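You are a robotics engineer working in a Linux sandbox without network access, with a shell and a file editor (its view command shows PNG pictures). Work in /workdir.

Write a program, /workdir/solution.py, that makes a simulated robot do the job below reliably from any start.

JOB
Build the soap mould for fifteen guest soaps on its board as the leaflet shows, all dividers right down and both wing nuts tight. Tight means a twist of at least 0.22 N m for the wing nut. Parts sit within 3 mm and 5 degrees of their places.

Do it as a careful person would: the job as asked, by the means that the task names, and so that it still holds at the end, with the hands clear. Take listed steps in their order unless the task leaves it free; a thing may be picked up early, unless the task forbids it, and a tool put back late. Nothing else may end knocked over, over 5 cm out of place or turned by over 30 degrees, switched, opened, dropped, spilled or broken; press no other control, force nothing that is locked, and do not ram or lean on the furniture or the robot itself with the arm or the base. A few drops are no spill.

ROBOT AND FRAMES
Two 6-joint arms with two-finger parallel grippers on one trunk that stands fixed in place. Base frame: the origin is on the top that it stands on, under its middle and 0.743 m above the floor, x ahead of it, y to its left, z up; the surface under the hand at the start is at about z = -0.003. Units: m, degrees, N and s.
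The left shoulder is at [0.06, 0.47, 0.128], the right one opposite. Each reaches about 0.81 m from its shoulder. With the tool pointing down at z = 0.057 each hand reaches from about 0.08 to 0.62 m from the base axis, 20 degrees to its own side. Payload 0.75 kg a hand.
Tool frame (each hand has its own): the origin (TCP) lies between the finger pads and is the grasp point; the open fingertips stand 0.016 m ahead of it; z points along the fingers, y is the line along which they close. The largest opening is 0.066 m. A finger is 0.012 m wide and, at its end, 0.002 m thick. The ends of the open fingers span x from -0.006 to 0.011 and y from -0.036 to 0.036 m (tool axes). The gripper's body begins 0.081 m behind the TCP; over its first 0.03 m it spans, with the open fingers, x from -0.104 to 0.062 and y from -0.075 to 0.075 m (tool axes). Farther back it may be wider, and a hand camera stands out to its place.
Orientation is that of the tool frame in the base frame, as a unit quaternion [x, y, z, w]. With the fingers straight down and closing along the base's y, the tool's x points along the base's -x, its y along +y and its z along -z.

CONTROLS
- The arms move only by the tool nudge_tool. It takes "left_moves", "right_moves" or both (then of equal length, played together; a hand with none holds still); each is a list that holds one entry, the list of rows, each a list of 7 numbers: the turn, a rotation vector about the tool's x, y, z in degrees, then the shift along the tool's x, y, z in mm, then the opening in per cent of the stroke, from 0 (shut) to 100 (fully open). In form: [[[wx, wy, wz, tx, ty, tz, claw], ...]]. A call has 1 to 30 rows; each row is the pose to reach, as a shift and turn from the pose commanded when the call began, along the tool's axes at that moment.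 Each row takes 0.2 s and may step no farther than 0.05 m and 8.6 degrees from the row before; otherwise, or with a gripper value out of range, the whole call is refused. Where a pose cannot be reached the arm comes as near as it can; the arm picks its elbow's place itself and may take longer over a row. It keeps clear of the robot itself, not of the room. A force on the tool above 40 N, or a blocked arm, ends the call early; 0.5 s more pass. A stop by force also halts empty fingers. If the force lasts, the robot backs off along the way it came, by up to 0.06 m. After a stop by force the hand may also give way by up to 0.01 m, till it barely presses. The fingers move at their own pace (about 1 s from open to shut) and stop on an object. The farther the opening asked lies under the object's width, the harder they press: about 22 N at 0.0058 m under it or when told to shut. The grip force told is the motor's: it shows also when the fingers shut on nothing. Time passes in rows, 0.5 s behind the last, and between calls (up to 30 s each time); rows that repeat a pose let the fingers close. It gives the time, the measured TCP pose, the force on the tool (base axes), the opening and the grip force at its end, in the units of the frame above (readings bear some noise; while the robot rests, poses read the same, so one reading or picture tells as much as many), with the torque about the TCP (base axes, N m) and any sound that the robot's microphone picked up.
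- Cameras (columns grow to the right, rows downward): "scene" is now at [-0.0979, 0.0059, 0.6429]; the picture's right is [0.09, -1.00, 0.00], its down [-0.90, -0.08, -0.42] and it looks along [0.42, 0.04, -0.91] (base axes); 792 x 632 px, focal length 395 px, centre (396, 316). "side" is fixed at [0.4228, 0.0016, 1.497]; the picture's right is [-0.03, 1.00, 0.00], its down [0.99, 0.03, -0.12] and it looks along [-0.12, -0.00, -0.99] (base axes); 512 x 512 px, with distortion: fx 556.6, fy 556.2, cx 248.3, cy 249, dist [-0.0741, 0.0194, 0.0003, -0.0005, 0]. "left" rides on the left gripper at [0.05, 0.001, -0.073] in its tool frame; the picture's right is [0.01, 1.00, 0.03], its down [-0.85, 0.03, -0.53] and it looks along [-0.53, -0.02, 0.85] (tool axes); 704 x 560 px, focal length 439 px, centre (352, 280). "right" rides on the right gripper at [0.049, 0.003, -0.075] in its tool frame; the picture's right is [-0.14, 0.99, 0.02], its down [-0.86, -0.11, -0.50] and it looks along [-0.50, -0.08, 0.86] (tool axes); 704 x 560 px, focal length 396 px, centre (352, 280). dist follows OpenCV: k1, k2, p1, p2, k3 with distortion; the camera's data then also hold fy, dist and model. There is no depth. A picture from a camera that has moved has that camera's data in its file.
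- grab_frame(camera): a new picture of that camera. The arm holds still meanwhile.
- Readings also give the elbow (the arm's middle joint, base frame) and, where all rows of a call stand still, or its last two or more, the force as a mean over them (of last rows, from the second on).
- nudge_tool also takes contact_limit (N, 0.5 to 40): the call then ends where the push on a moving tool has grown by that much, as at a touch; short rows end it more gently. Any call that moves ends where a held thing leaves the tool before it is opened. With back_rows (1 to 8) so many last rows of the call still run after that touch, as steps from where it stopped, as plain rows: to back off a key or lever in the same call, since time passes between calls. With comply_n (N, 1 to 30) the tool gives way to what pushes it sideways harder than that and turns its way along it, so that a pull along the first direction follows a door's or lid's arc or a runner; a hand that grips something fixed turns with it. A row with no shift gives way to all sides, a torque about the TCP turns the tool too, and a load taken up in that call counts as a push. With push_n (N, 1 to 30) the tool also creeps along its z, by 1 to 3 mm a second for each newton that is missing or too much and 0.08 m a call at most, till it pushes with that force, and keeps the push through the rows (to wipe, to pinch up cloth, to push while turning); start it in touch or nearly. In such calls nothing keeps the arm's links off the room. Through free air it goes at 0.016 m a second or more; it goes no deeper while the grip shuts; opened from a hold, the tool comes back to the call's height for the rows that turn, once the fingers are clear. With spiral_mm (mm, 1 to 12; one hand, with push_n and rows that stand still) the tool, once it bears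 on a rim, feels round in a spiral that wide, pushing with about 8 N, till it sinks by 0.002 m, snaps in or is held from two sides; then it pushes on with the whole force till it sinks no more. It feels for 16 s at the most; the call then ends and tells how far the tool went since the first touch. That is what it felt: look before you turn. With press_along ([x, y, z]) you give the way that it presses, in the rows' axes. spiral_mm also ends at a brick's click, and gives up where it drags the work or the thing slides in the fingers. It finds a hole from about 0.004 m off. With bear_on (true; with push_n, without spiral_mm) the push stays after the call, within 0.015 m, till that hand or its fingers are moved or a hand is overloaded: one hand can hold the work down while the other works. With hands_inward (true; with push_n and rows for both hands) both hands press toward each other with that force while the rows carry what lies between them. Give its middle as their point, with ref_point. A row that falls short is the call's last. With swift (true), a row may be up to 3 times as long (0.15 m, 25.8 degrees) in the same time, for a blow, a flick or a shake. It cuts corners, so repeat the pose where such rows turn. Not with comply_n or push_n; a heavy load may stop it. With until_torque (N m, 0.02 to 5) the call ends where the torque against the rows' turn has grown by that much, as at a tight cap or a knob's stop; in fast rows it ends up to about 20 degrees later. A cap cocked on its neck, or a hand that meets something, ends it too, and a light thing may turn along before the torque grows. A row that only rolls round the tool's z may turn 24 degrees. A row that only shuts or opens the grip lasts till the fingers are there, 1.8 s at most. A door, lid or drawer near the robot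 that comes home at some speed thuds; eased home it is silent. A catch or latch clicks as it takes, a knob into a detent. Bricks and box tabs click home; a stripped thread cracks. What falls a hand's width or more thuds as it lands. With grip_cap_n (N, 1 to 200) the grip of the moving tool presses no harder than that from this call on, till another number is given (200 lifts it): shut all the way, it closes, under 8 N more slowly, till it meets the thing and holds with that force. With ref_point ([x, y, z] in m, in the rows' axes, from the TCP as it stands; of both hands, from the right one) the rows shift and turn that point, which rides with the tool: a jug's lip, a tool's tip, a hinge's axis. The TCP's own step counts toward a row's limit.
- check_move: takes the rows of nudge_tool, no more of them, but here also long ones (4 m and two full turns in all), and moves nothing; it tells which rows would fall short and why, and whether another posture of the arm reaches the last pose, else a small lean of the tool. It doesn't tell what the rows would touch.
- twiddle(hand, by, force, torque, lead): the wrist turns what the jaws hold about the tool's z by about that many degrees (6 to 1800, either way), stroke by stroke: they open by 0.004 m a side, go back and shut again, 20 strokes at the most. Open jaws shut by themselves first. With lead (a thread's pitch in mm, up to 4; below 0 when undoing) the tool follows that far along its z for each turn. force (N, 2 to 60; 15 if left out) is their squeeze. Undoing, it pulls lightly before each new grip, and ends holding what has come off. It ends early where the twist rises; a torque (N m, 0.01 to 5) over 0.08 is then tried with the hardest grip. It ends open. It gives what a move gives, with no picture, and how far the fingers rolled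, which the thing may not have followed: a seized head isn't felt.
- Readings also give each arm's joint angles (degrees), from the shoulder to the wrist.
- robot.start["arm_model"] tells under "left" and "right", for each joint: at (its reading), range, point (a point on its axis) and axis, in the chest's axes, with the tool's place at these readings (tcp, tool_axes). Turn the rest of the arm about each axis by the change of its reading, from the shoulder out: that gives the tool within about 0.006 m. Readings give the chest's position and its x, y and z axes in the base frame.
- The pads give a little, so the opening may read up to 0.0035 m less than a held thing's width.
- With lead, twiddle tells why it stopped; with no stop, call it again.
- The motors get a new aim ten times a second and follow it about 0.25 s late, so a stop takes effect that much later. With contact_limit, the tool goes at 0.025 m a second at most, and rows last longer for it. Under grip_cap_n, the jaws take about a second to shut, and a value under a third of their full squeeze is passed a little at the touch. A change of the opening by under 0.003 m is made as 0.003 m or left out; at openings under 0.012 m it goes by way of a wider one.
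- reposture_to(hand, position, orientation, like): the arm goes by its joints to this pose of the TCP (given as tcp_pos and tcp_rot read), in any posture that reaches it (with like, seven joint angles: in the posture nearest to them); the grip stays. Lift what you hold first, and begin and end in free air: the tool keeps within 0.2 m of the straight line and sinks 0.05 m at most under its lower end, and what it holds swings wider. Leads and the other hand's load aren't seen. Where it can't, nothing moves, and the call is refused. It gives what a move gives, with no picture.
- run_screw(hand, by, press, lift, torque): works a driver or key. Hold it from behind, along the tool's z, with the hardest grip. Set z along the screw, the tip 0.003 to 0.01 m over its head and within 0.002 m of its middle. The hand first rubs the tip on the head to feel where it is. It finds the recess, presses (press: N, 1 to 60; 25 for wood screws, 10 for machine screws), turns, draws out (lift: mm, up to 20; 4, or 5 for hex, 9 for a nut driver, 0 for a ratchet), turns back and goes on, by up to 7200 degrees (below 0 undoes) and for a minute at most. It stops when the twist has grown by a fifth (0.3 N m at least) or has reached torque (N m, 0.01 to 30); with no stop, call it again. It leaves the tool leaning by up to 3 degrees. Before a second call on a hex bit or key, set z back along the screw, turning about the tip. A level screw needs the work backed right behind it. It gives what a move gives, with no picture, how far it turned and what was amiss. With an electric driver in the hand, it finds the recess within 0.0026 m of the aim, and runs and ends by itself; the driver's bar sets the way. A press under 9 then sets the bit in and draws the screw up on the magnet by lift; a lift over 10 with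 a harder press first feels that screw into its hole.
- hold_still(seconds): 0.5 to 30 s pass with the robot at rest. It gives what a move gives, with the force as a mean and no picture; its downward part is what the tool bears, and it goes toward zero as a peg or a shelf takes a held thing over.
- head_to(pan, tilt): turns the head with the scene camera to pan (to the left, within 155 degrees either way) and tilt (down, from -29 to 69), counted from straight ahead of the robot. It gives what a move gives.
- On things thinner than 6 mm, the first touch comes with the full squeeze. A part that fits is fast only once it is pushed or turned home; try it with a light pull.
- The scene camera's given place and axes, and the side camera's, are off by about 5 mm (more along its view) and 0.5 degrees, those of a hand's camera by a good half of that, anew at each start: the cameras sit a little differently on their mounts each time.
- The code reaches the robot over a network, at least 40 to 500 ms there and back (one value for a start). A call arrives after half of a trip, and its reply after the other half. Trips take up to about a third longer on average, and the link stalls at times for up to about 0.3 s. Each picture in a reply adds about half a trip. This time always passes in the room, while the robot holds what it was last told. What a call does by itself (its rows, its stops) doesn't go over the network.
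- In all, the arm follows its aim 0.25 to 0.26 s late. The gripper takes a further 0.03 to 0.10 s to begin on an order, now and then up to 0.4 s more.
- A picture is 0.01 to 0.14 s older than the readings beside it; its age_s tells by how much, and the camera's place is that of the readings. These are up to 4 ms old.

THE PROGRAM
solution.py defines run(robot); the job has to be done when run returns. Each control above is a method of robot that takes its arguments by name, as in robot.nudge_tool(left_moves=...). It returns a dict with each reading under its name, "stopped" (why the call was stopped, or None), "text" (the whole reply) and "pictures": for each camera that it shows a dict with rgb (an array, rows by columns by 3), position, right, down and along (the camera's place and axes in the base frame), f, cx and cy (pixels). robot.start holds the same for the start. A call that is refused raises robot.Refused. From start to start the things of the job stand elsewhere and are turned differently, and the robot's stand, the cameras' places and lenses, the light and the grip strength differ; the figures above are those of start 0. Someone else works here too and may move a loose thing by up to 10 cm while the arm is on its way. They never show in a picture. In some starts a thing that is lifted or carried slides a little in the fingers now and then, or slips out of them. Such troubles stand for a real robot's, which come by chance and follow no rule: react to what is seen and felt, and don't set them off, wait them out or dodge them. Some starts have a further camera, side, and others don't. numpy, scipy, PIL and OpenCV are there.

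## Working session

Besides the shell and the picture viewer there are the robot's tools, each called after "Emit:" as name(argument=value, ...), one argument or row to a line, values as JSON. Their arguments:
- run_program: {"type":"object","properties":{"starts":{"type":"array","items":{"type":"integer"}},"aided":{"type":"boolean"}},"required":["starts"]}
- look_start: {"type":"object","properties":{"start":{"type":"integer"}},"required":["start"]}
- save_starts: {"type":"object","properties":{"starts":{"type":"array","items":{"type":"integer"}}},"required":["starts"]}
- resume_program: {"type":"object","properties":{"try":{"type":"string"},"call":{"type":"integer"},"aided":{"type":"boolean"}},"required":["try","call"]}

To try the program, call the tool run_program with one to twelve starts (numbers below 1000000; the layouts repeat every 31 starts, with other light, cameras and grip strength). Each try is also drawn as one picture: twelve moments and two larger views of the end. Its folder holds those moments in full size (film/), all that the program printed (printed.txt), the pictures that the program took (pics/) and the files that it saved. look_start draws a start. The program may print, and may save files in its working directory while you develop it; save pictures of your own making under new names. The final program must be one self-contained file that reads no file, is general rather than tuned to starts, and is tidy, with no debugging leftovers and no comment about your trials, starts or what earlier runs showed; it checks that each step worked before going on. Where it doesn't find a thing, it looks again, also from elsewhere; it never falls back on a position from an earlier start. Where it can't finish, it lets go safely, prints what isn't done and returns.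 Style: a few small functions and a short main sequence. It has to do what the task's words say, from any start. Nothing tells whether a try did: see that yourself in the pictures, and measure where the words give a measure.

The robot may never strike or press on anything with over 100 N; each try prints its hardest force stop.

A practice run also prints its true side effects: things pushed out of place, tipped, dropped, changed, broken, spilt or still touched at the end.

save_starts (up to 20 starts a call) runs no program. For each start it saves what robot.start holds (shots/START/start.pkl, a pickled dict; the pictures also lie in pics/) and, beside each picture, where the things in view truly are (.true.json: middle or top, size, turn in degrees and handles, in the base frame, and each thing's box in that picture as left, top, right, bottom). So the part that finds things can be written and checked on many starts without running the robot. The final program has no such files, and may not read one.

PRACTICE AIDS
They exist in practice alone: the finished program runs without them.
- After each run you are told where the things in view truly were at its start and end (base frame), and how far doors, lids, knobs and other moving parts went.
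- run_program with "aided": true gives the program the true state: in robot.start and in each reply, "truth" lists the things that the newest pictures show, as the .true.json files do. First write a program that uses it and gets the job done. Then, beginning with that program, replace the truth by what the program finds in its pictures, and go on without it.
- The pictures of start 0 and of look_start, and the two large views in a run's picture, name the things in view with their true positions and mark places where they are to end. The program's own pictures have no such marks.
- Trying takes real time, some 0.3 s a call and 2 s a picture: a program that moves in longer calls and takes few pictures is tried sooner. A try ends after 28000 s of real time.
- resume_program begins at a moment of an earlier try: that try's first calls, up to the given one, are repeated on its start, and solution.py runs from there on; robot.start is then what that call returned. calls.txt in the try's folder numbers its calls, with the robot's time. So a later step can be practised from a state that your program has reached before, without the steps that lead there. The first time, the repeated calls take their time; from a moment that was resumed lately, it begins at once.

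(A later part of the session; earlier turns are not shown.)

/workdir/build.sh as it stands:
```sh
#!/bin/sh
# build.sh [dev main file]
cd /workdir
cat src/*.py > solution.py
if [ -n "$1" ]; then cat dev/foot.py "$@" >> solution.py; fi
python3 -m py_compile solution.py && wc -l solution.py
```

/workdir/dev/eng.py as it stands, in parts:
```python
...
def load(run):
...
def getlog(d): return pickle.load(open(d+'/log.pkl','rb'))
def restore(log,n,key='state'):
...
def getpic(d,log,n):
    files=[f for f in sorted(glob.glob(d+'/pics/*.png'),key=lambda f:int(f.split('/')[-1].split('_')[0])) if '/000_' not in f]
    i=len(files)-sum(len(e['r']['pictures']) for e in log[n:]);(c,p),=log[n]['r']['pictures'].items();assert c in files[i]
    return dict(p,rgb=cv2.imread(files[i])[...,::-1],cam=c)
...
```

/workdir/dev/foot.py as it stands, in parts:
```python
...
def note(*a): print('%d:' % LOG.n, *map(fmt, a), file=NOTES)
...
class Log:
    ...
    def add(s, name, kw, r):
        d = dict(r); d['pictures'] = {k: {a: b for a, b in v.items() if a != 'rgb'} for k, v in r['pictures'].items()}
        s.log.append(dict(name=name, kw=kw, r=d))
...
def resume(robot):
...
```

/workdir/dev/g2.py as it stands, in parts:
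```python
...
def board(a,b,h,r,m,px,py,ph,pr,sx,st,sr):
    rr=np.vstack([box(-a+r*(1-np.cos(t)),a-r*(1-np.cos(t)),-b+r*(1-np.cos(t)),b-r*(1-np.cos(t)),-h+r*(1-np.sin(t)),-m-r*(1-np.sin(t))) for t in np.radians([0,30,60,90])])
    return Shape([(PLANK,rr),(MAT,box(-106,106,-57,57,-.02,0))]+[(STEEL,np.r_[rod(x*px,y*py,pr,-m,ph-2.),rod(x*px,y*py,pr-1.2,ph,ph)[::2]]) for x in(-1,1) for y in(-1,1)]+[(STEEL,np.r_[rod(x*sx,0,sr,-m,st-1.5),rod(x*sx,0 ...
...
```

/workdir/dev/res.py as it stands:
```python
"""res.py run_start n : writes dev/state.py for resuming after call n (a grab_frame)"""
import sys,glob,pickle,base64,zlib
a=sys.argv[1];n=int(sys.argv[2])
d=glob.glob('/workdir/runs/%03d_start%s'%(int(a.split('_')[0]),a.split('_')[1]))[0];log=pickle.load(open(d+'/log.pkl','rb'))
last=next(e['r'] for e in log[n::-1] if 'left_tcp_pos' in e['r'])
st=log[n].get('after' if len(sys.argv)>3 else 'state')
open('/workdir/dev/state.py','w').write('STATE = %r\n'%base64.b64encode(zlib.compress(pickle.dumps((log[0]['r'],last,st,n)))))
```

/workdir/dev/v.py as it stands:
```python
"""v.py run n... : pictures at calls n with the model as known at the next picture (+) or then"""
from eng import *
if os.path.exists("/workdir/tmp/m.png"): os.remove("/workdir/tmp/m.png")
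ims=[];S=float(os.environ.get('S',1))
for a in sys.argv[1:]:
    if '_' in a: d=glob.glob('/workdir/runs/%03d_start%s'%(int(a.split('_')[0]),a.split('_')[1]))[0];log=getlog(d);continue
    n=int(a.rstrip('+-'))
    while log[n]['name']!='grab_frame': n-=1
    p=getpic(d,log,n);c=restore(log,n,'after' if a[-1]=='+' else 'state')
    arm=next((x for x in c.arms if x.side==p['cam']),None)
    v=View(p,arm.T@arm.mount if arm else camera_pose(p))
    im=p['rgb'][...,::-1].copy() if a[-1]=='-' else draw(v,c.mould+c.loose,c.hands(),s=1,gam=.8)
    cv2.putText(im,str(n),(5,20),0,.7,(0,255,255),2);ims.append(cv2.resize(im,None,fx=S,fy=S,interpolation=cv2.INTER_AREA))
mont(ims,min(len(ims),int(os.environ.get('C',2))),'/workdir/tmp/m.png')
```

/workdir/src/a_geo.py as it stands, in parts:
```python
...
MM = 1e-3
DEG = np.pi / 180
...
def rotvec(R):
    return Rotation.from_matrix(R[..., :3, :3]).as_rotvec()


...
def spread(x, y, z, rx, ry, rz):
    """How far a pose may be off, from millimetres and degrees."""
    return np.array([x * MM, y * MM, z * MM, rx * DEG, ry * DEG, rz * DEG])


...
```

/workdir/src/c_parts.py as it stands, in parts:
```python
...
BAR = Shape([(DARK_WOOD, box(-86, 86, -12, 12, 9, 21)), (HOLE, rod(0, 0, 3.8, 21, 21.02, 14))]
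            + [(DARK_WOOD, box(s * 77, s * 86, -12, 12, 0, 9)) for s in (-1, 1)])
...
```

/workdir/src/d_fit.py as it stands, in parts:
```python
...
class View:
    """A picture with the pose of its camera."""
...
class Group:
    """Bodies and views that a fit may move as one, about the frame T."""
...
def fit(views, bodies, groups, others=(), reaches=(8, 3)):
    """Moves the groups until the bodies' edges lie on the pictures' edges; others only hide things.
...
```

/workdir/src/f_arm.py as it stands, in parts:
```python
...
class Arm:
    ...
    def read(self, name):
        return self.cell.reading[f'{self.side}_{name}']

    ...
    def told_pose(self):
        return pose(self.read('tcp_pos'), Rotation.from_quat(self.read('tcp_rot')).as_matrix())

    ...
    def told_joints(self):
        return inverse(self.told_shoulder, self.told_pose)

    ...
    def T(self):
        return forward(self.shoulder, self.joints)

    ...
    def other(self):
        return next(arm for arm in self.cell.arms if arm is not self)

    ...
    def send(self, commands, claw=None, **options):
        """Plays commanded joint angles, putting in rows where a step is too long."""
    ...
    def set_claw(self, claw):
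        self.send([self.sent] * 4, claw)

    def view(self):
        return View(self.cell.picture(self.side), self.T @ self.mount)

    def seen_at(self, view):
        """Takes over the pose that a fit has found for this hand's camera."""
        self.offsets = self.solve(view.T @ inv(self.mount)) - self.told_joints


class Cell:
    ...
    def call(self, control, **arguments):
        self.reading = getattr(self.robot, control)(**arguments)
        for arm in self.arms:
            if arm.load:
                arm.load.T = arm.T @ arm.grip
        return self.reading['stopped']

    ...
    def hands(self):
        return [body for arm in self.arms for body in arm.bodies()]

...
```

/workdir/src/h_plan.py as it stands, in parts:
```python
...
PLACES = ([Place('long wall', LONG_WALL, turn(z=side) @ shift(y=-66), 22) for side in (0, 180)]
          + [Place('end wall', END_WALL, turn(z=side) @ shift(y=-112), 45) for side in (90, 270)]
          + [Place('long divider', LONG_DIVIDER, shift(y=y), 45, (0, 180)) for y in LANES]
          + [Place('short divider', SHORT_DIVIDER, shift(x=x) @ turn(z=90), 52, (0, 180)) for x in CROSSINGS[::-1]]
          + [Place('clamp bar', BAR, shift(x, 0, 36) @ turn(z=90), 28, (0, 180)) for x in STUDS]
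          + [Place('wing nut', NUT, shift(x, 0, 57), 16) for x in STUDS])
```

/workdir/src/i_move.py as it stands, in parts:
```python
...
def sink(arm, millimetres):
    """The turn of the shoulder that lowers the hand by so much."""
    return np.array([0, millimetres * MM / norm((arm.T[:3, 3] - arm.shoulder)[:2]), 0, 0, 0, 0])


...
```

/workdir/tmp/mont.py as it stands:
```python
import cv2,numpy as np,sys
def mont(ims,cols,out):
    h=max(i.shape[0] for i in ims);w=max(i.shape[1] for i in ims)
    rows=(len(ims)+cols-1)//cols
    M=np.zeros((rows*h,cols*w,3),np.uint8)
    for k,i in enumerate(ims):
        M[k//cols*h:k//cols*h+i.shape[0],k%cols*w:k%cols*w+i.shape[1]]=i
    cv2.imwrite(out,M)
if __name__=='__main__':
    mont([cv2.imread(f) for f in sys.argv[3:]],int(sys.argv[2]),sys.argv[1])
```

```bash
cd /workdir && cat > dev/m8.py <<'EOF'
def tr(): return [(t['centre'][2] * 1e3, t['yaw'], t['tilt']) for t in LOG.truth if t['name'] in ('wing nut', 'clamp bar') and t['centre'][2] > .03]
def roll(arm, by, step=20, **k):
    rows = np.linspace(arm.sent, arm.sent + [0, 0, 0, 0, 0, by * DEG], int(np.ceil(abs(by) / step)) + 1)[1:]
    s = arm.cell.call('nudge_tool', **arm.rows(rows, arm.claw), **k)
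    arm.sent = rows[-1]
    return s
def rep(arm, tag):
    note(tag, (arm.T[:3, 3]) / MM, 'q6', arm.told_joints[5] / DEG, arm.sent[5] / DEG, 'op', arm.opening, arm.read('force'), arm.read('moment')[2], tr())
def main(robot):
    cell = resume(robot); arm = cell.arms[1]
    arm.send([arm.sent + sink(arm, 5)] * 3)
    arm.other.view(); rep(arm, 'down')
    for k in range(16):
        arm.set_claw(46); roll(arm, -180); arm.send([arm.sent + sink(arm, .5)] * 2); arm.set_claw(0)
        s = roll(arm, 180, 8, until_torque=.2)
        arm.other.view(); rep(arm, 'st')
        if s: break
EOF
./build.sh dev/state.py dev/m8.py
```

```text
1425 solution.py
```

Emit:
resume_program(
  try="024_start0",
  call=832,
  aided=true,
)

```text
start 0: the program ran to its end; ended at 2188 s after 68 calls; force stops 0; side effects: mould nut1 is still touched; picture: runs/026_start0/film.png
truly, at the start (base frame, m): long wall middle [0.265, 0.217, 0.019], turned -2.0 degrees; end wall middle [0.42, 0.001, 0.019], turned 78.0 degrees; long wall middle [0.339, 0.278, 0.019], turned 10.0 degrees; end wall middle [0.413, -0.164, 0.019], turned 31.0 degrees; long divider middle [0.316, -0.226, 0.027], turned 1.0 degrees; long divider middle [0.316, -0.262, 0.027], turned 1.0 degrees; short divider middle [0.317, -0.298, 0.027], turned 1.0 degrees; short divider middle [0.318, -0.334, 0.027], turned 1.0 degrees; short divider middle [0.318, -0.37, 0.027], turned 1.0 degrees; short divider middle [0.319, -0.406, 0.027], turned 1.0 degrees; clamp bar middle [0.364, 0.357, 0.007], turned 95.0 degrees; clamp bar middle [0.308, 0.469, 0.007], turned 76.0 degrees; wing nut middle [0.111, 0.342, 0.003], turned -139.0 degrees; wing nut middle [0.186, 0.316, 0.003], turned 96.0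 degrees; leaflet middle [0.618, 0.03, 0.129], turned -85.0 degrees; cornflower jar middle [0.603, -0.378, 0.053], turned -115.0 degrees
truly, at the end (base frame, m): long wall middle [0.353, 0.0, 0.035], turned -89.0 degrees; end wall middle [0.285, 0.111, 0.035], turned 1.0 degrees; long wall middle [0.22, -0.003, 0.035], turned 91.0 degrees; end wall middle [0.289, -0.113, 0.035], turned -179.0 degrees; long divider middle [0.307, 0.0, 0.039], turned 91.0 degrees; long divider middle [0.268, -0.001, 0.039], turned -89.0 degrees; short divider middle [0.286, 0.064, 0.039], turned 1.0 degrees; short divider middle [0.287, 0.021, 0.039], turned 1.0 degrees; short divider middle [0.288, -0.022, 0.039], turned 1.0 degrees; short divider middle [0.289, -0.065, 0.039], turned 1.0 degrees; clamp bar middle [0.289, -0.129, 0.059], turned 88.0 degrees; clamp bar middle [0.308, 0.469, 0.007], turned 76.0 degrees; wing nut middle [0.111, 0.342, 0.003], turned -139.0 degrees; wing nut middle [0.289, -0.129, 0.081], turned -142.0 degrees; leaflet middle [0.618, 0.03, 0.129], turned -85.0 degrees; cornflower jar middle [0.603, -0.378, 0.053], turned -115.0 degrees
```

```bash
cd /workdir && cat runs/026_start0/notes.txt
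```

```text
834: down [287.1 -127.7 104.4] q6 152.9 153.1 op 34.6 [-4.7 -6.6 -1.0] .05 [[59.0 88.0 0] [86.0 165.0 0]]
840: st [287.0 -128.0 103.7] q6 152.4 153.1 op 34.6 [-6.4 -7.3 -.10] .07 [[59.0 88.0 0] [85.0 -14.0 0]]
846: st [287.1 -127.3 102.9] q6 152.5 153.1 op 34.6 [-.40 .70 2.5] .04 [[59.0 88.0 0] [85.0 168.0 0]]
852: st [287.1 -127.1 102.3] q6 152.2 153.1 op 34.6 [-5.3 -5.6 .50] .13 [[59.0 88.0 0] [84.0 -12.0 0]]
858: st [286.8 -128.2 101.9] q6 152.2 153.1 op 34.6 [-5.2 -4.8 1.4] .06 [[59.0 88.0 0] [84.0 169.0 0]]
864: st [287.0 -127.3 100.7] q6 152.2 153.1 op 34.6 [2.0 2.3 1.8] .09 [[59.0 88.0 0] [83.0 -11.0 0]]
870: st [287.1 -127.1 100.6] q6 152.4 153.1 op 34.6 [-.90 .20 1.8] .09 [[59.0 88.0 0] [83.0 170.0 0]]
876: st [287.1 -127.2 100.5] q6 152.1 153.1 op 34.6 [.40 1.7 1.0] .13 [[59.0 88.0 0] [82.0 -9.0 0]]
882: st [287.0 -127.9 100.2] q6 152.1 153.1 op 34.6 [-1.6 -2.5 1.9] .10 [[59.0 88.0 0] [82.0 173.0 0]]
888: st [287.4 -126.7 99.0] q6 152.4 153.1 op 33.8 [-1.3 -1.9 1.5] .10 [[59.0 88.0 0] [81.0 -4.0 0]]
894: st [286.5 -128.5 97.8] q6 152.3 153.1 op 33.5 [-1.1 -1.7 3.3] .16 [[59.0 88.0 0] [81.0 -178.0 0]]
899: STOPPED stopped in row 4 (right hand): the held thing left the tool; the commanded pose is now the measured one
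900: st [287.2 -127.9 97.9] q6 -12.1 153.1 op 11.9 [5.0 5.7 3.9] -.04 [[59.0 88.0 0] [81.0 -142.0 0]]
900: wall 143 cpu 1 clock 2187.9
```

```bash
cd /workdir && python3 - <<'EOF'
s=open('dev/m8.py').read()
s=s[:s.index('def main')]+'''def main(robot):
    cell = resume(robot); arm = cell.arms[1]
    arm.set_claw(46); roll(arm, -285); arm.send([arm.sent + sink(arm, 4)] * 2); arm.set_claw(0)
    for k in range(24):
        s = roll(arm, 12, 4)
        arm.other.view(); rep(arm, 'st')
        if s or arm.read('moment')[2] > .6: break
    arm.view()
'''
open('dev/m8.py','w').write(s)
EOF
python3 dev/res.py 26_0 894 && ./build.sh dev/state.py dev/m8.py
```

```text
1424 solution.py
```

Emit:
resume_program(
  try="026_start0",
  call=894,
  aided=true,
)

```text
start 0: the program ran to its end; ended at 2223 s after 53 calls; force stops 0; side effects: mould nut1 is still touched; picture: runs/027_start0/film.png
truly, at the start (base frame, m): long wall middle [0.265, 0.217, 0.019], turned -2.0 degrees; end wall middle [0.42, 0.001, 0.019], turned 78.0 degrees; long wall middle [0.339, 0.278, 0.019], turned 10.0 degrees; end wall middle [0.413, -0.164, 0.019], turned 31.0 degrees; long divider middle [0.316, -0.226, 0.027], turned 1.0 degrees; long divider middle [0.316, -0.262, 0.027], turned 1.0 degrees; short divider middle [0.317, -0.298, 0.027], turned 1.0 degrees; short divider middle [0.318, -0.334, 0.027], turned 1.0 degrees; short divider middle [0.318, -0.37, 0.027], turned 1.0 degrees; short divider middle [0.319, -0.406, 0.027], turned 1.0 degrees; clamp bar middle [0.364, 0.357, 0.007], turned 95.0 degrees; clamp bar middle [0.308, 0.469, 0.007], turned 76.0 degrees; wing nut middle [0.111, 0.342, 0.003], turned -139.0 degrees; wing nut middle [0.186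, 0.316, 0.003], turned 96.0 degrees; leaflet middle [0.618, 0.03, 0.129], turned -85.0 degrees; cornflower jar middle [0.603, -0.378, 0.053], turned -115.0 degrees
truly, at the end (base frame, m): long wall middle [0.353, 0.0, 0.035], turned -89.0 degrees; end wall middle [0.285, 0.111, 0.035], turned 1.0 degrees; long wall middle [0.22, -0.003, 0.035], turned 91.0 degrees; end wall middle [0.289, -0.113, 0.035], turned -179.0 degrees; long divider middle [0.307, 0.0, 0.039], turned 91.0 degrees; long divider middle [0.268, -0.001, 0.039], turned -89.0 degrees; short divider middle [0.286, 0.064, 0.039], turned 1.0 degrees; short divider middle [0.287, 0.021, 0.039], turned 1.0 degrees; short divider middle [0.288, -0.022, 0.039], turned 1.0 degrees; short divider middle [0.289, -0.065, 0.039], turned 1.0 degrees; clamp bar middle [0.289, -0.129, 0.059], turned 88.0 degrees; clamp bar middle [0.308, 0.469, 0.007], turned 76.0 degrees; wing nut middle [0.111, 0.342, 0.003], turned -139.0 degrees; wing nut middle [0.289, -0.129, 0.08], turned -86.0 degrees; leaflet middle [0.618, 0.03, 0.129], turned -85.0 degrees; cornflower jar middle [0.603, -0.378, 0.053], turned -115.0 degrees
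```

```bash
cd /workdir && cat runs/027_start0/notes.txt
```

```text
900: st [287.7 -127.8 95.4] q6 -120.9 -119.9 op 12.6 [-2.0 -1.5 2.5] .01 [[59.0 88.0 0] [81.0 171.0 0]]
902: st [287.7 -127.9 95.5] q6 -108.6 -107.9 op 12.6 [-6.3 -7.4 .00] -.02 [[59.0 88.0 0] [81.0 159.0 0]]
904: st [287.6 -127.9 95.3] q6 -96.8 -95.9 op 12.6 [-3.5 -5.3 2.2] .00 [[59.0 88.0 0] [81.0 148.0 0]]
906: st [287.6 -128.0 95.3] q6 -84.6 -83.9 op 13.0 [-2.9 -2.7 1.8] .01 [[59.0 88.0 0] [81.0 136.0 0]]
908: st [287.5 -128.0 95.4] q6 -72.7 -71.9 op 13.0 [-3.6 -5.5 1.7] .03 [[59.0 88.0 0] [81.0 124.0 0]]
910: st [287.4 -128.1 95.3] q6 -60.7 -59.9 op 13.0 [-6.6 -5.0 1.9] .07 [[59.0 88.0 0] [81.0 112.0 0]]
912: st [287.3 -128.1 95.2] q6 -48.9 -47.9 op 13.0 [-7.1 -7.5 -.10] .04 [[59.0 88.0 0] [81.0 100.0 0]]
914: st [287.2 -128.1 95.2] q6 -37.0 -35.9 op 13.0 [-5.8 -6.7 .20] .04 [[59.0 88.0 0] [81.0 88.0 0]]
916: st [287.2 -128.0 95.1] q6 -24.5 -23.9 op 13.0 [-4.2 -6.0 1.3] .01 [[59.0 88.0 0] [81.0 75.0 0]]
918: st [287.2 -127.9 95.1] q6 -13.0 -11.9 op 13.0 [-2.4 .90 3.0] .06 [[59.0 88.0 0] [81.0 63.0 0]]
920: st [287.1 -127.9 95.1] q6 -.60 .13 op 12.6 [-4.3 -5.4 2.6] .07 [[59.0 88.0 0] [81.0 51.0 0]]
922: st [287.0 -127.8 95.0] q6 11.4 12.1 op 12.6 [-6.3 -6.5 1.4] .08 [[59.0 88.0 0] [80.0 40.0 0]]
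924: st [286.9 -127.7 95.0] q6 23.3 24.1 op 12.6 [-5.8 -5.3 1.2] .11 [[59.0 88.0 0] [80.0 28.0 0]]
926: st [286.9 -127.7 95.0] q6 35.2 36.1 op 12.6 [-1.5 -.60 2.5] .16 [[59.0 88.0 0] [80.0 17.0 0]]
928: st [286.8 -127.6 95.1] q6 47.3 48.1 op 12.6 [-3.2 -2.7 3.0] .17 [[59.0 88.0 0] [80.0 6.0 0]]
930: st [286.6 -127.2 95.1] q6 59.2 60.1 op 12.6 [-2.8 -1.3 2.5] .15 [[59.0 88.0 0] [80.0 -5.0 0]]
932: st [286.6 -127.1 95.0] q6 71.6 72.1 op 12.6 [-1.0 -1.7 3.4] .09 [[59.0 88.0 0] [80.0 -16.0 0]]
934: st [286.7 -126.9 95.1] q6 83.5 84.1 op 12.6 [-2.0 -.30 2.9] .13 [[59.0 88.0 0] [80.0 -27.0 0]]
936: st [286.8 -126.8 95.1] q6 95.7 96.1 op 12.6 [-1.7 -1.3 .30] .07 [[59.0 88.0 0] [80.0 -39.0 0]]
938: st [286.9 -126.7 95.0] q6 107.3 108.1 op 12.6 [-2.8 -.60 1.2] .12 [[59.0 88.0 0] [80.0 -49.0 0]]
940: st [287.1 -127.0 95.0] q6 119.5 120.1 op 11.9 [-.10 .80 4.1] .11 [[59.0 88.0 0] [80.0 -51.0 0]]
942: st [287.2 -127.0 95.0] q6 131.6 132.1 op 11.9 [-4.2 -4.6 -.10] .11 [[59.0 88.0 0] [80.0 -62.0 0]]
944: st [287.3 -127.1 94.9] q6 143.4 144.1 op 11.9 [-2.9 -3.3 -.10] .07 [[59.0 88.0 0] [80.0 -74.0 0]]
946: st [287.4 -127.1 95.0] q6 155.4 156.1 op 11.9 [-5.8 -4.7 .10] .04 [[59.0 88.0 0] [80.0 -86.0 0]]
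947: wall 63 cpu 1 clock 2222.7
```

```bash
cd /workdir && python3 - <<'EOF'
s=open('dev/m8.py').read()
s=s.replace("arm.read('moment')[2], tr())","arm.read('moment') @ arm.told_pose[:3, 2], tr())")
s=s[:s.index('def main')]+'''def main(robot):
    cell = resume(robot); arm = cell.arms[1]
    for j in range(4):
        arm.set_claw(46); roll(arm, -195); arm.set_claw(0)
        for k in range(13):
            s = roll(arm, 15, 5)
            arm.other.view(); m = -arm.told_pose[:3, 2] @ arm.read('moment')
            if m > .1 or k % 4 == 0: rep(arm, 'st')
            if s or m > .6: return
'''
open('dev/m8.py','w').write(s)
EOF
python3 - <<'EOF'
import pickle,numpy as np
from scipy.spatial.transform import Rotation as R
log=pickle.load(open('/workdir/runs/027_start0/log.pkl','rb'))
print([round(float(-R.from_quat(e['r']['right_tcp_rot']).as_matrix()[:,2]@e['r']['right_moment']),2) for e in log[895:] if e['name']=='nudge_tool'])
EOF
python3 dev/res.py 27_0 946 && ./build.sh dev/state.py dev/m8.py
```

```text
[0.03, -0.02, -0.02, 0.05, 0.08, 0.06, 0.08, 0.07, 0.1, 0.13, 0.1, 0.1, 0.07, 0.08, 0.05, 0.06, 0.09, 0.11, 0.14, 0.11, 0.07, 0.11, 0.05, 0.1, 0.09, 0.09, 0.06, 0.05]
1425 solution.py
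```

Emit:
resume_program(
  try="027_start0",
  call=946,
  aided=true,
)

```text
start 0: the program ran to its end; ended at 2258 s after 36 calls; force stops 0; side effects: mould nut1 is still touched; picture: runs/028_start0/film.png
truly, at the start (base frame, m): long wall middle [0.265, 0.217, 0.019], turned -2.0 degrees; end wall middle [0.42, 0.001, 0.019], turned 78.0 degrees; long wall middle [0.339, 0.278, 0.019], turned 10.0 degrees; end wall middle [0.413, -0.164, 0.019], turned 31.0 degrees; long divider middle [0.316, -0.226, 0.027], turned 1.0 degrees; long divider middle [0.316, -0.262, 0.027], turned 1.0 degrees; short divider middle [0.317, -0.298, 0.027], turned 1.0 degrees; short divider middle [0.318, -0.334, 0.027], turned 1.0 degrees; short divider middle [0.318, -0.37, 0.027], turned 1.0 degrees; short divider middle [0.319, -0.406, 0.027], turned 1.0 degrees; clamp bar middle [0.364, 0.357, 0.007], turned 95.0 degrees; clamp bar middle [0.308, 0.469, 0.007], turned 76.0 degrees; wing nut middle [0.111, 0.342, 0.003], turned -139.0 degrees; wing nut middle [0.186, 0.316, 0.003], turned 96.0 degrees; leaflet middle [0.618, 0.03, 0.129], turned -85.0 degrees; cornflower jar middle [0.603, -0.378, 0.053], turned -115.0 degrees
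truly, at the end (base frame, m): long wall middle [0.353, 0.0, 0.035], turned -89.0 degrees; end wall middle [0.285, 0.111, 0.035], turned 1.0 degrees; long wall middle [0.22, -0.003, 0.035], turned 91.0 degrees; end wall middle [0.289, -0.114, 0.035], turned -179.0 degrees; long divider middle [0.307, 0.0, 0.039], turned 91.0 degrees; long divider middle [0.268, -0.001, 0.039], turned -89.0 degrees; short divider middle [0.286, 0.064, 0.039], turned 1.0 degrees; short divider middle [0.287, 0.021, 0.039], turned 1.0 degrees; short divider middle [0.288, -0.022, 0.039], turned 1.0 degrees; short divider middle [0.288, -0.065, 0.039], turned 1.0 degrees; clamp bar middle [0.289, -0.128, 0.059], turned 91.0 degrees; clamp bar middle [0.308, 0.469, 0.007], turned 76.0 degrees; wing nut middle [0.111, 0.342, 0.003], turned -139.0 degrees; wing nut middle [0.289, -0.129, 0.08], turned 95.0 degrees; leaflet middle [0.618, 0.03, 0.129], turned -85.0 degrees; cornflower jar middle [0.603, -0.378, 0.053], turned -115.0 degrees
```

```bash
cd /workdir && cat runs/028_start0/notes.txt
```

```text
951: st [287.2 -128.2 94.8] q6 -24.9 -23.9 op 12.6 [-6.6 -6.4 -.10] -.10 [[59.0 91.0 0] [80.0 -100.0 0]]
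959: st [286.6 -127.7 94.8] q6 35.5 36.1 op 11.5 [-.90 -1.1 3.4] -.04 [[59.0 91.0 0] [80.0 -146.0 0]]
965: st [286.5 -127.2 94.5] q6 80.4 81.1 op 11.9 [-.50 .60 2.6] -.14 [[59.0 91.0 0] [80.0 171.0 0]]
967: st [286.6 -127.2 94.5] q6 95.0 96.1 op 11.9 [-2.2 -1.4 2.3] -.22 [[59.0 91.0 0] [80.0 157.0 0]]
969: st [286.8 -127.2 94.5] q6 109.5 111.1 op 12.2 [-1.8 -.70 1.3] -.35 [[59.0 91.0 0] [80.0 143.0 0]]
971: st [286.9 -127.2 94.5] q6 124.2 126.1 op 12.2 [-4.3 -3.7 2.8] -.44 [[59.0 91.0 0] [80.0 130.0 0]]
973: st [286.9 -127.3 94.5] q6 138.4 141.1 op 12.2 [1.8 .80 6.7] -.60 [[59.0 91.0 0] [80.0 116.0 0]]
975: st [286.6 -128.3 94.5] q6 153.9 156.1 op 14.0 [-6.7 -8.2 2.2] -.49 [[59.0 91.0 0] [80.0 108.0 0]]
980: st [287.5 -127.9 94.5] q6 -26.3 -23.9 op 13.3 [-3.8 -5.2 -.70] -.43 [[59.0 91.0 0] [80.0 106.0 0]]
982: st [287.9 -127.3 94.6] q6 -11.5 -8.9 op 14.0 [-.10 -1.0 2.4] -.62 [[59.0 91.0 0] [80.0 95.0 0]]
982: wall 88 cpu 1 clock 2257.7
```

```bash
cd /workdir/dev && python3 - <<'EOF'
import pickle
log=pickle.load(open('/workdir/runs/028_start0/log.pkl','rb'))
ks=set()
for n,e in enumerate(log[947:]):
    for l in e['r'].get('text','').splitlines():
        k=l.split(':')[0]
        if k not in ks: ks.add(k);print(n+947,l[:150])
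EOF
S=1 C=2 python3 v.py 28_0 951- 27_0 947
```

```text
947 clock: 2224.9
947 left_tcp_pos: [0.2239, -0.0557, 0.1073]
947 left_tcp_rot: [0.738, -0.418, 0.527, 0.054]
947 left_force: [0.2, -0.1, 3.4]
947 left_mean force: [-0.04, -0.54, 4.2]
947 left_moment: [-0.04, -0.08, 0.27]
947 left_opening: 0.0655
947 left_grip_force: 0.1
947 left_joint angles: [87.6, 25.1, 0.0, 101.6, -88.2, 45.3, -86.8]
947 left_elbow: [0.068, 0.289, 0.374]
947 right_tcp_pos: [0.2849, -0.1293, 0.0913]
947 right_tcp_rot: [0.795, 0.602, -0.044, -0.059]
947 right_force: [-0.4, 1.7, 3.4]
947 right_mean force: [-3.5, -1.37, 4.15]
947 right_moment: [-0.25, 0.23, 0.08]
947 right_opening: 0.0457
947 right_grip_force: 0.0
947 right_joint angles: [52.7, 15.8, 0.0, 96.0, 8.3, 71.4, 155.6]
947 right_elbow: [0.144, -0.3591, 0.3999]
947 right joints allow a turn about the tool's z of: [20.0, -330.0]
947 chest position: [0.0, 0.0001, 0.1279]
947 chest axes: [[1.0, 0.0, 0.0], [0.0, 1.0, 0.0], [0.0, 0.0, 1.0]]
947 head pan, tilt: [0.1, 64.1]
951 taken
```

View /workdir/tmp/m.png

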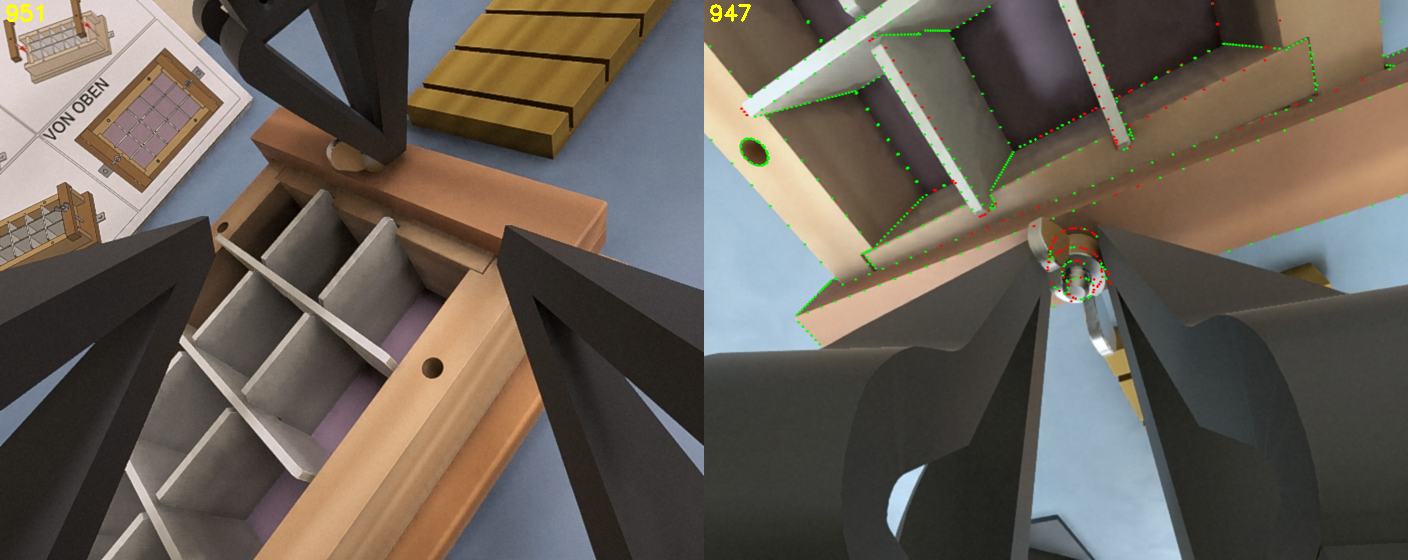

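```bash
cd /workdir/dev && sed -n 1,91p eng.py | grep -n "^def \|^class " ; python3 - <<'EOF'
from eng import *
d='/workdir/runs/027_start0';log=getlog(d);n=947
p=getpic(d,log,n);c=restore(log,n,'state');arm=c.arms[1]
for b,pl in zip(c.mould[1:],PLACES): b.T=c.board.T@pl.poses[0]
v=View(p,arm.T@arm.mount)
print((inv(c.board.T)@arm.T)[:3,3]/MM, arm.T[:3,2]/DEG)
gs=[Group([v],arm.T,spread(3,3,4,1,1,1))]+[Group([b],b.T,spread(.4,.4,.1,.2,.05,3 if b.shape is BAR else .1)) for b in c.mould[1:]]
print(fit([v],c.mould,gs,c.hands(),(16,8,4,2)))
arm.seen_at(v);print((inv(c.board.T)@arm.T)[:3,3]/MM, arm.T[:3,2]/DEG, rotvec(inv(c.board.T@PLACES[10].poses[0])@c.mould[11].T)/DEG)
EOF
```

```text
7:def load(run):
18:def draw(view,bodies,others=(),crop=None,s=2,gam=1):
25:def sh(g): return np.r_[g[:3]/MM,g[3:]/DEG].round(2)
27:def refine(make,par,items,reaches=(6,4,3,2,2),sig=1.,hide=None):
54:def tcp(r,s): return pose(r[s+'_tcp_pos'],Rotation.from_quat(r[s+'_tcp_rot']).as_matrix())
56:def jr(r,s): return np.radians(r[s+'_joint angles'])[[0,1,3,4,5,6]]*([1]*6 if s=='right' else [-1,1,1,-1,1,-1])
57:def wire(view,bodies,gam=.6,col=(0,255,0)):
64:def scenes(start=False):
74:def name_of(b): return next(k for k,v in SHAPES.items() if v is b.shape)
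75:class Fake:
77:def getlog(d): return pickle.load(open(d+'/log.pkl','rb'))
78:def restore(log,n,key='state'):
87:def getpic(d,log,n):
91:def note(*a): pass
[-127.      0.44   76.95] [ -2.84  -0.93 -57.22]
(array([0.71, 0.97, 0.99, 0.  , 0.9 , 0.91, 0.91, 0.  , 0.  , 0.  , 0.95, 0.76]), array([ 34.6 ,   9.26,  56.6 ,   0.  ,  41.44,  22.8 ,  54.6 ,   0.  ,   0.  ,   0.  ,  61.9 , 109.02]))
[-127.28   -0.13   76.8 ] [ -3.16  -0.85 -57.2 ] [-0.07  0.   -2.83]
```

```bash
cd /workdir && python3 - <<'EOF'
import pickle,glob,numpy as np
from collections import Counter
c=Counter()
for f in glob.glob('runs/01[2-6]_*/log.pkl'):
    for e in pickle.load(open(f,'rb')):
        for s in('left','right'):
            o=e['r'].get(s+'_opening')
            if o is not None and o<.005: c[round(o*1e3,1)]+=1
print(sorted(c.items()))
EOF
grep -h STOPPED runs/0[012]*/notes.txt | cut -d: -f2- | sed 's/row [0-9]*/row/' | sort | uniq -c; ls runs | tr '\n' ' '; du -sh runs; df -h /workdir | tail -1
```

```text
[(0.0, 1), (1.8, 245), (1.9, 270), (2.2, 400), (2.3, 2), (4.8, 1)]
      1  STOPPED stopped in row (left hand): the force on the tool passed its limit at 44 N (the readings are from after the stop); the commanded pose is now the measured one
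      1  STOPPED stopped in row (left hand): the force on the tool passed its limit at 45 N (the readings are from after the stop); the commanded pose is now the measured one
      1  STOPPED stopped in row (left hand): the force on the tool passed its limit at 48 N (the readings are from after the stop); the commanded pose is now the measured one
      1  STOPPED stopped in row (left hand): the force on the tool passed its limit at 64 N (the readings are from after the stop); the commanded pose is now the measured one
      5  STOPPED stopped in row (left hand): the held thing left the tool; the commanded pose is now the measured one
      1  STOPPED stopped in row (right hand): the held thing left the tool; the commanded pose is now the measured one
      3  STOPPED the arm has no room for the strokes
      1  STOPPED the grip shut on nothing
003_start9 004_start9 005_start0 006_start1 006_start25 006_start3 007_start0 007_start9 008_start12 008_start13 008_start16 008_start2 008_start21 008_start26 008_start28 008_start3 008_start30 008_start4 008_start8 008_start9 009_start0 009_start1 009_start2 010_start0 010_start1 011_start0 011_start4 012_start4 013_start0 013_start2 013_start4 013_start9 014_start0 014_start2 015_start0 015_start2 015_start9 016_start2 017_start0 018_start0 019_start0 020_start11 020_start18 020_start23 020_start7 021_start0 022_start0 023_start0 024_start0 025_start0 026_start0 027_start0 028_start0 1.1G	runs
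/dev/vda        252G  2.9G   79G   4% /
```

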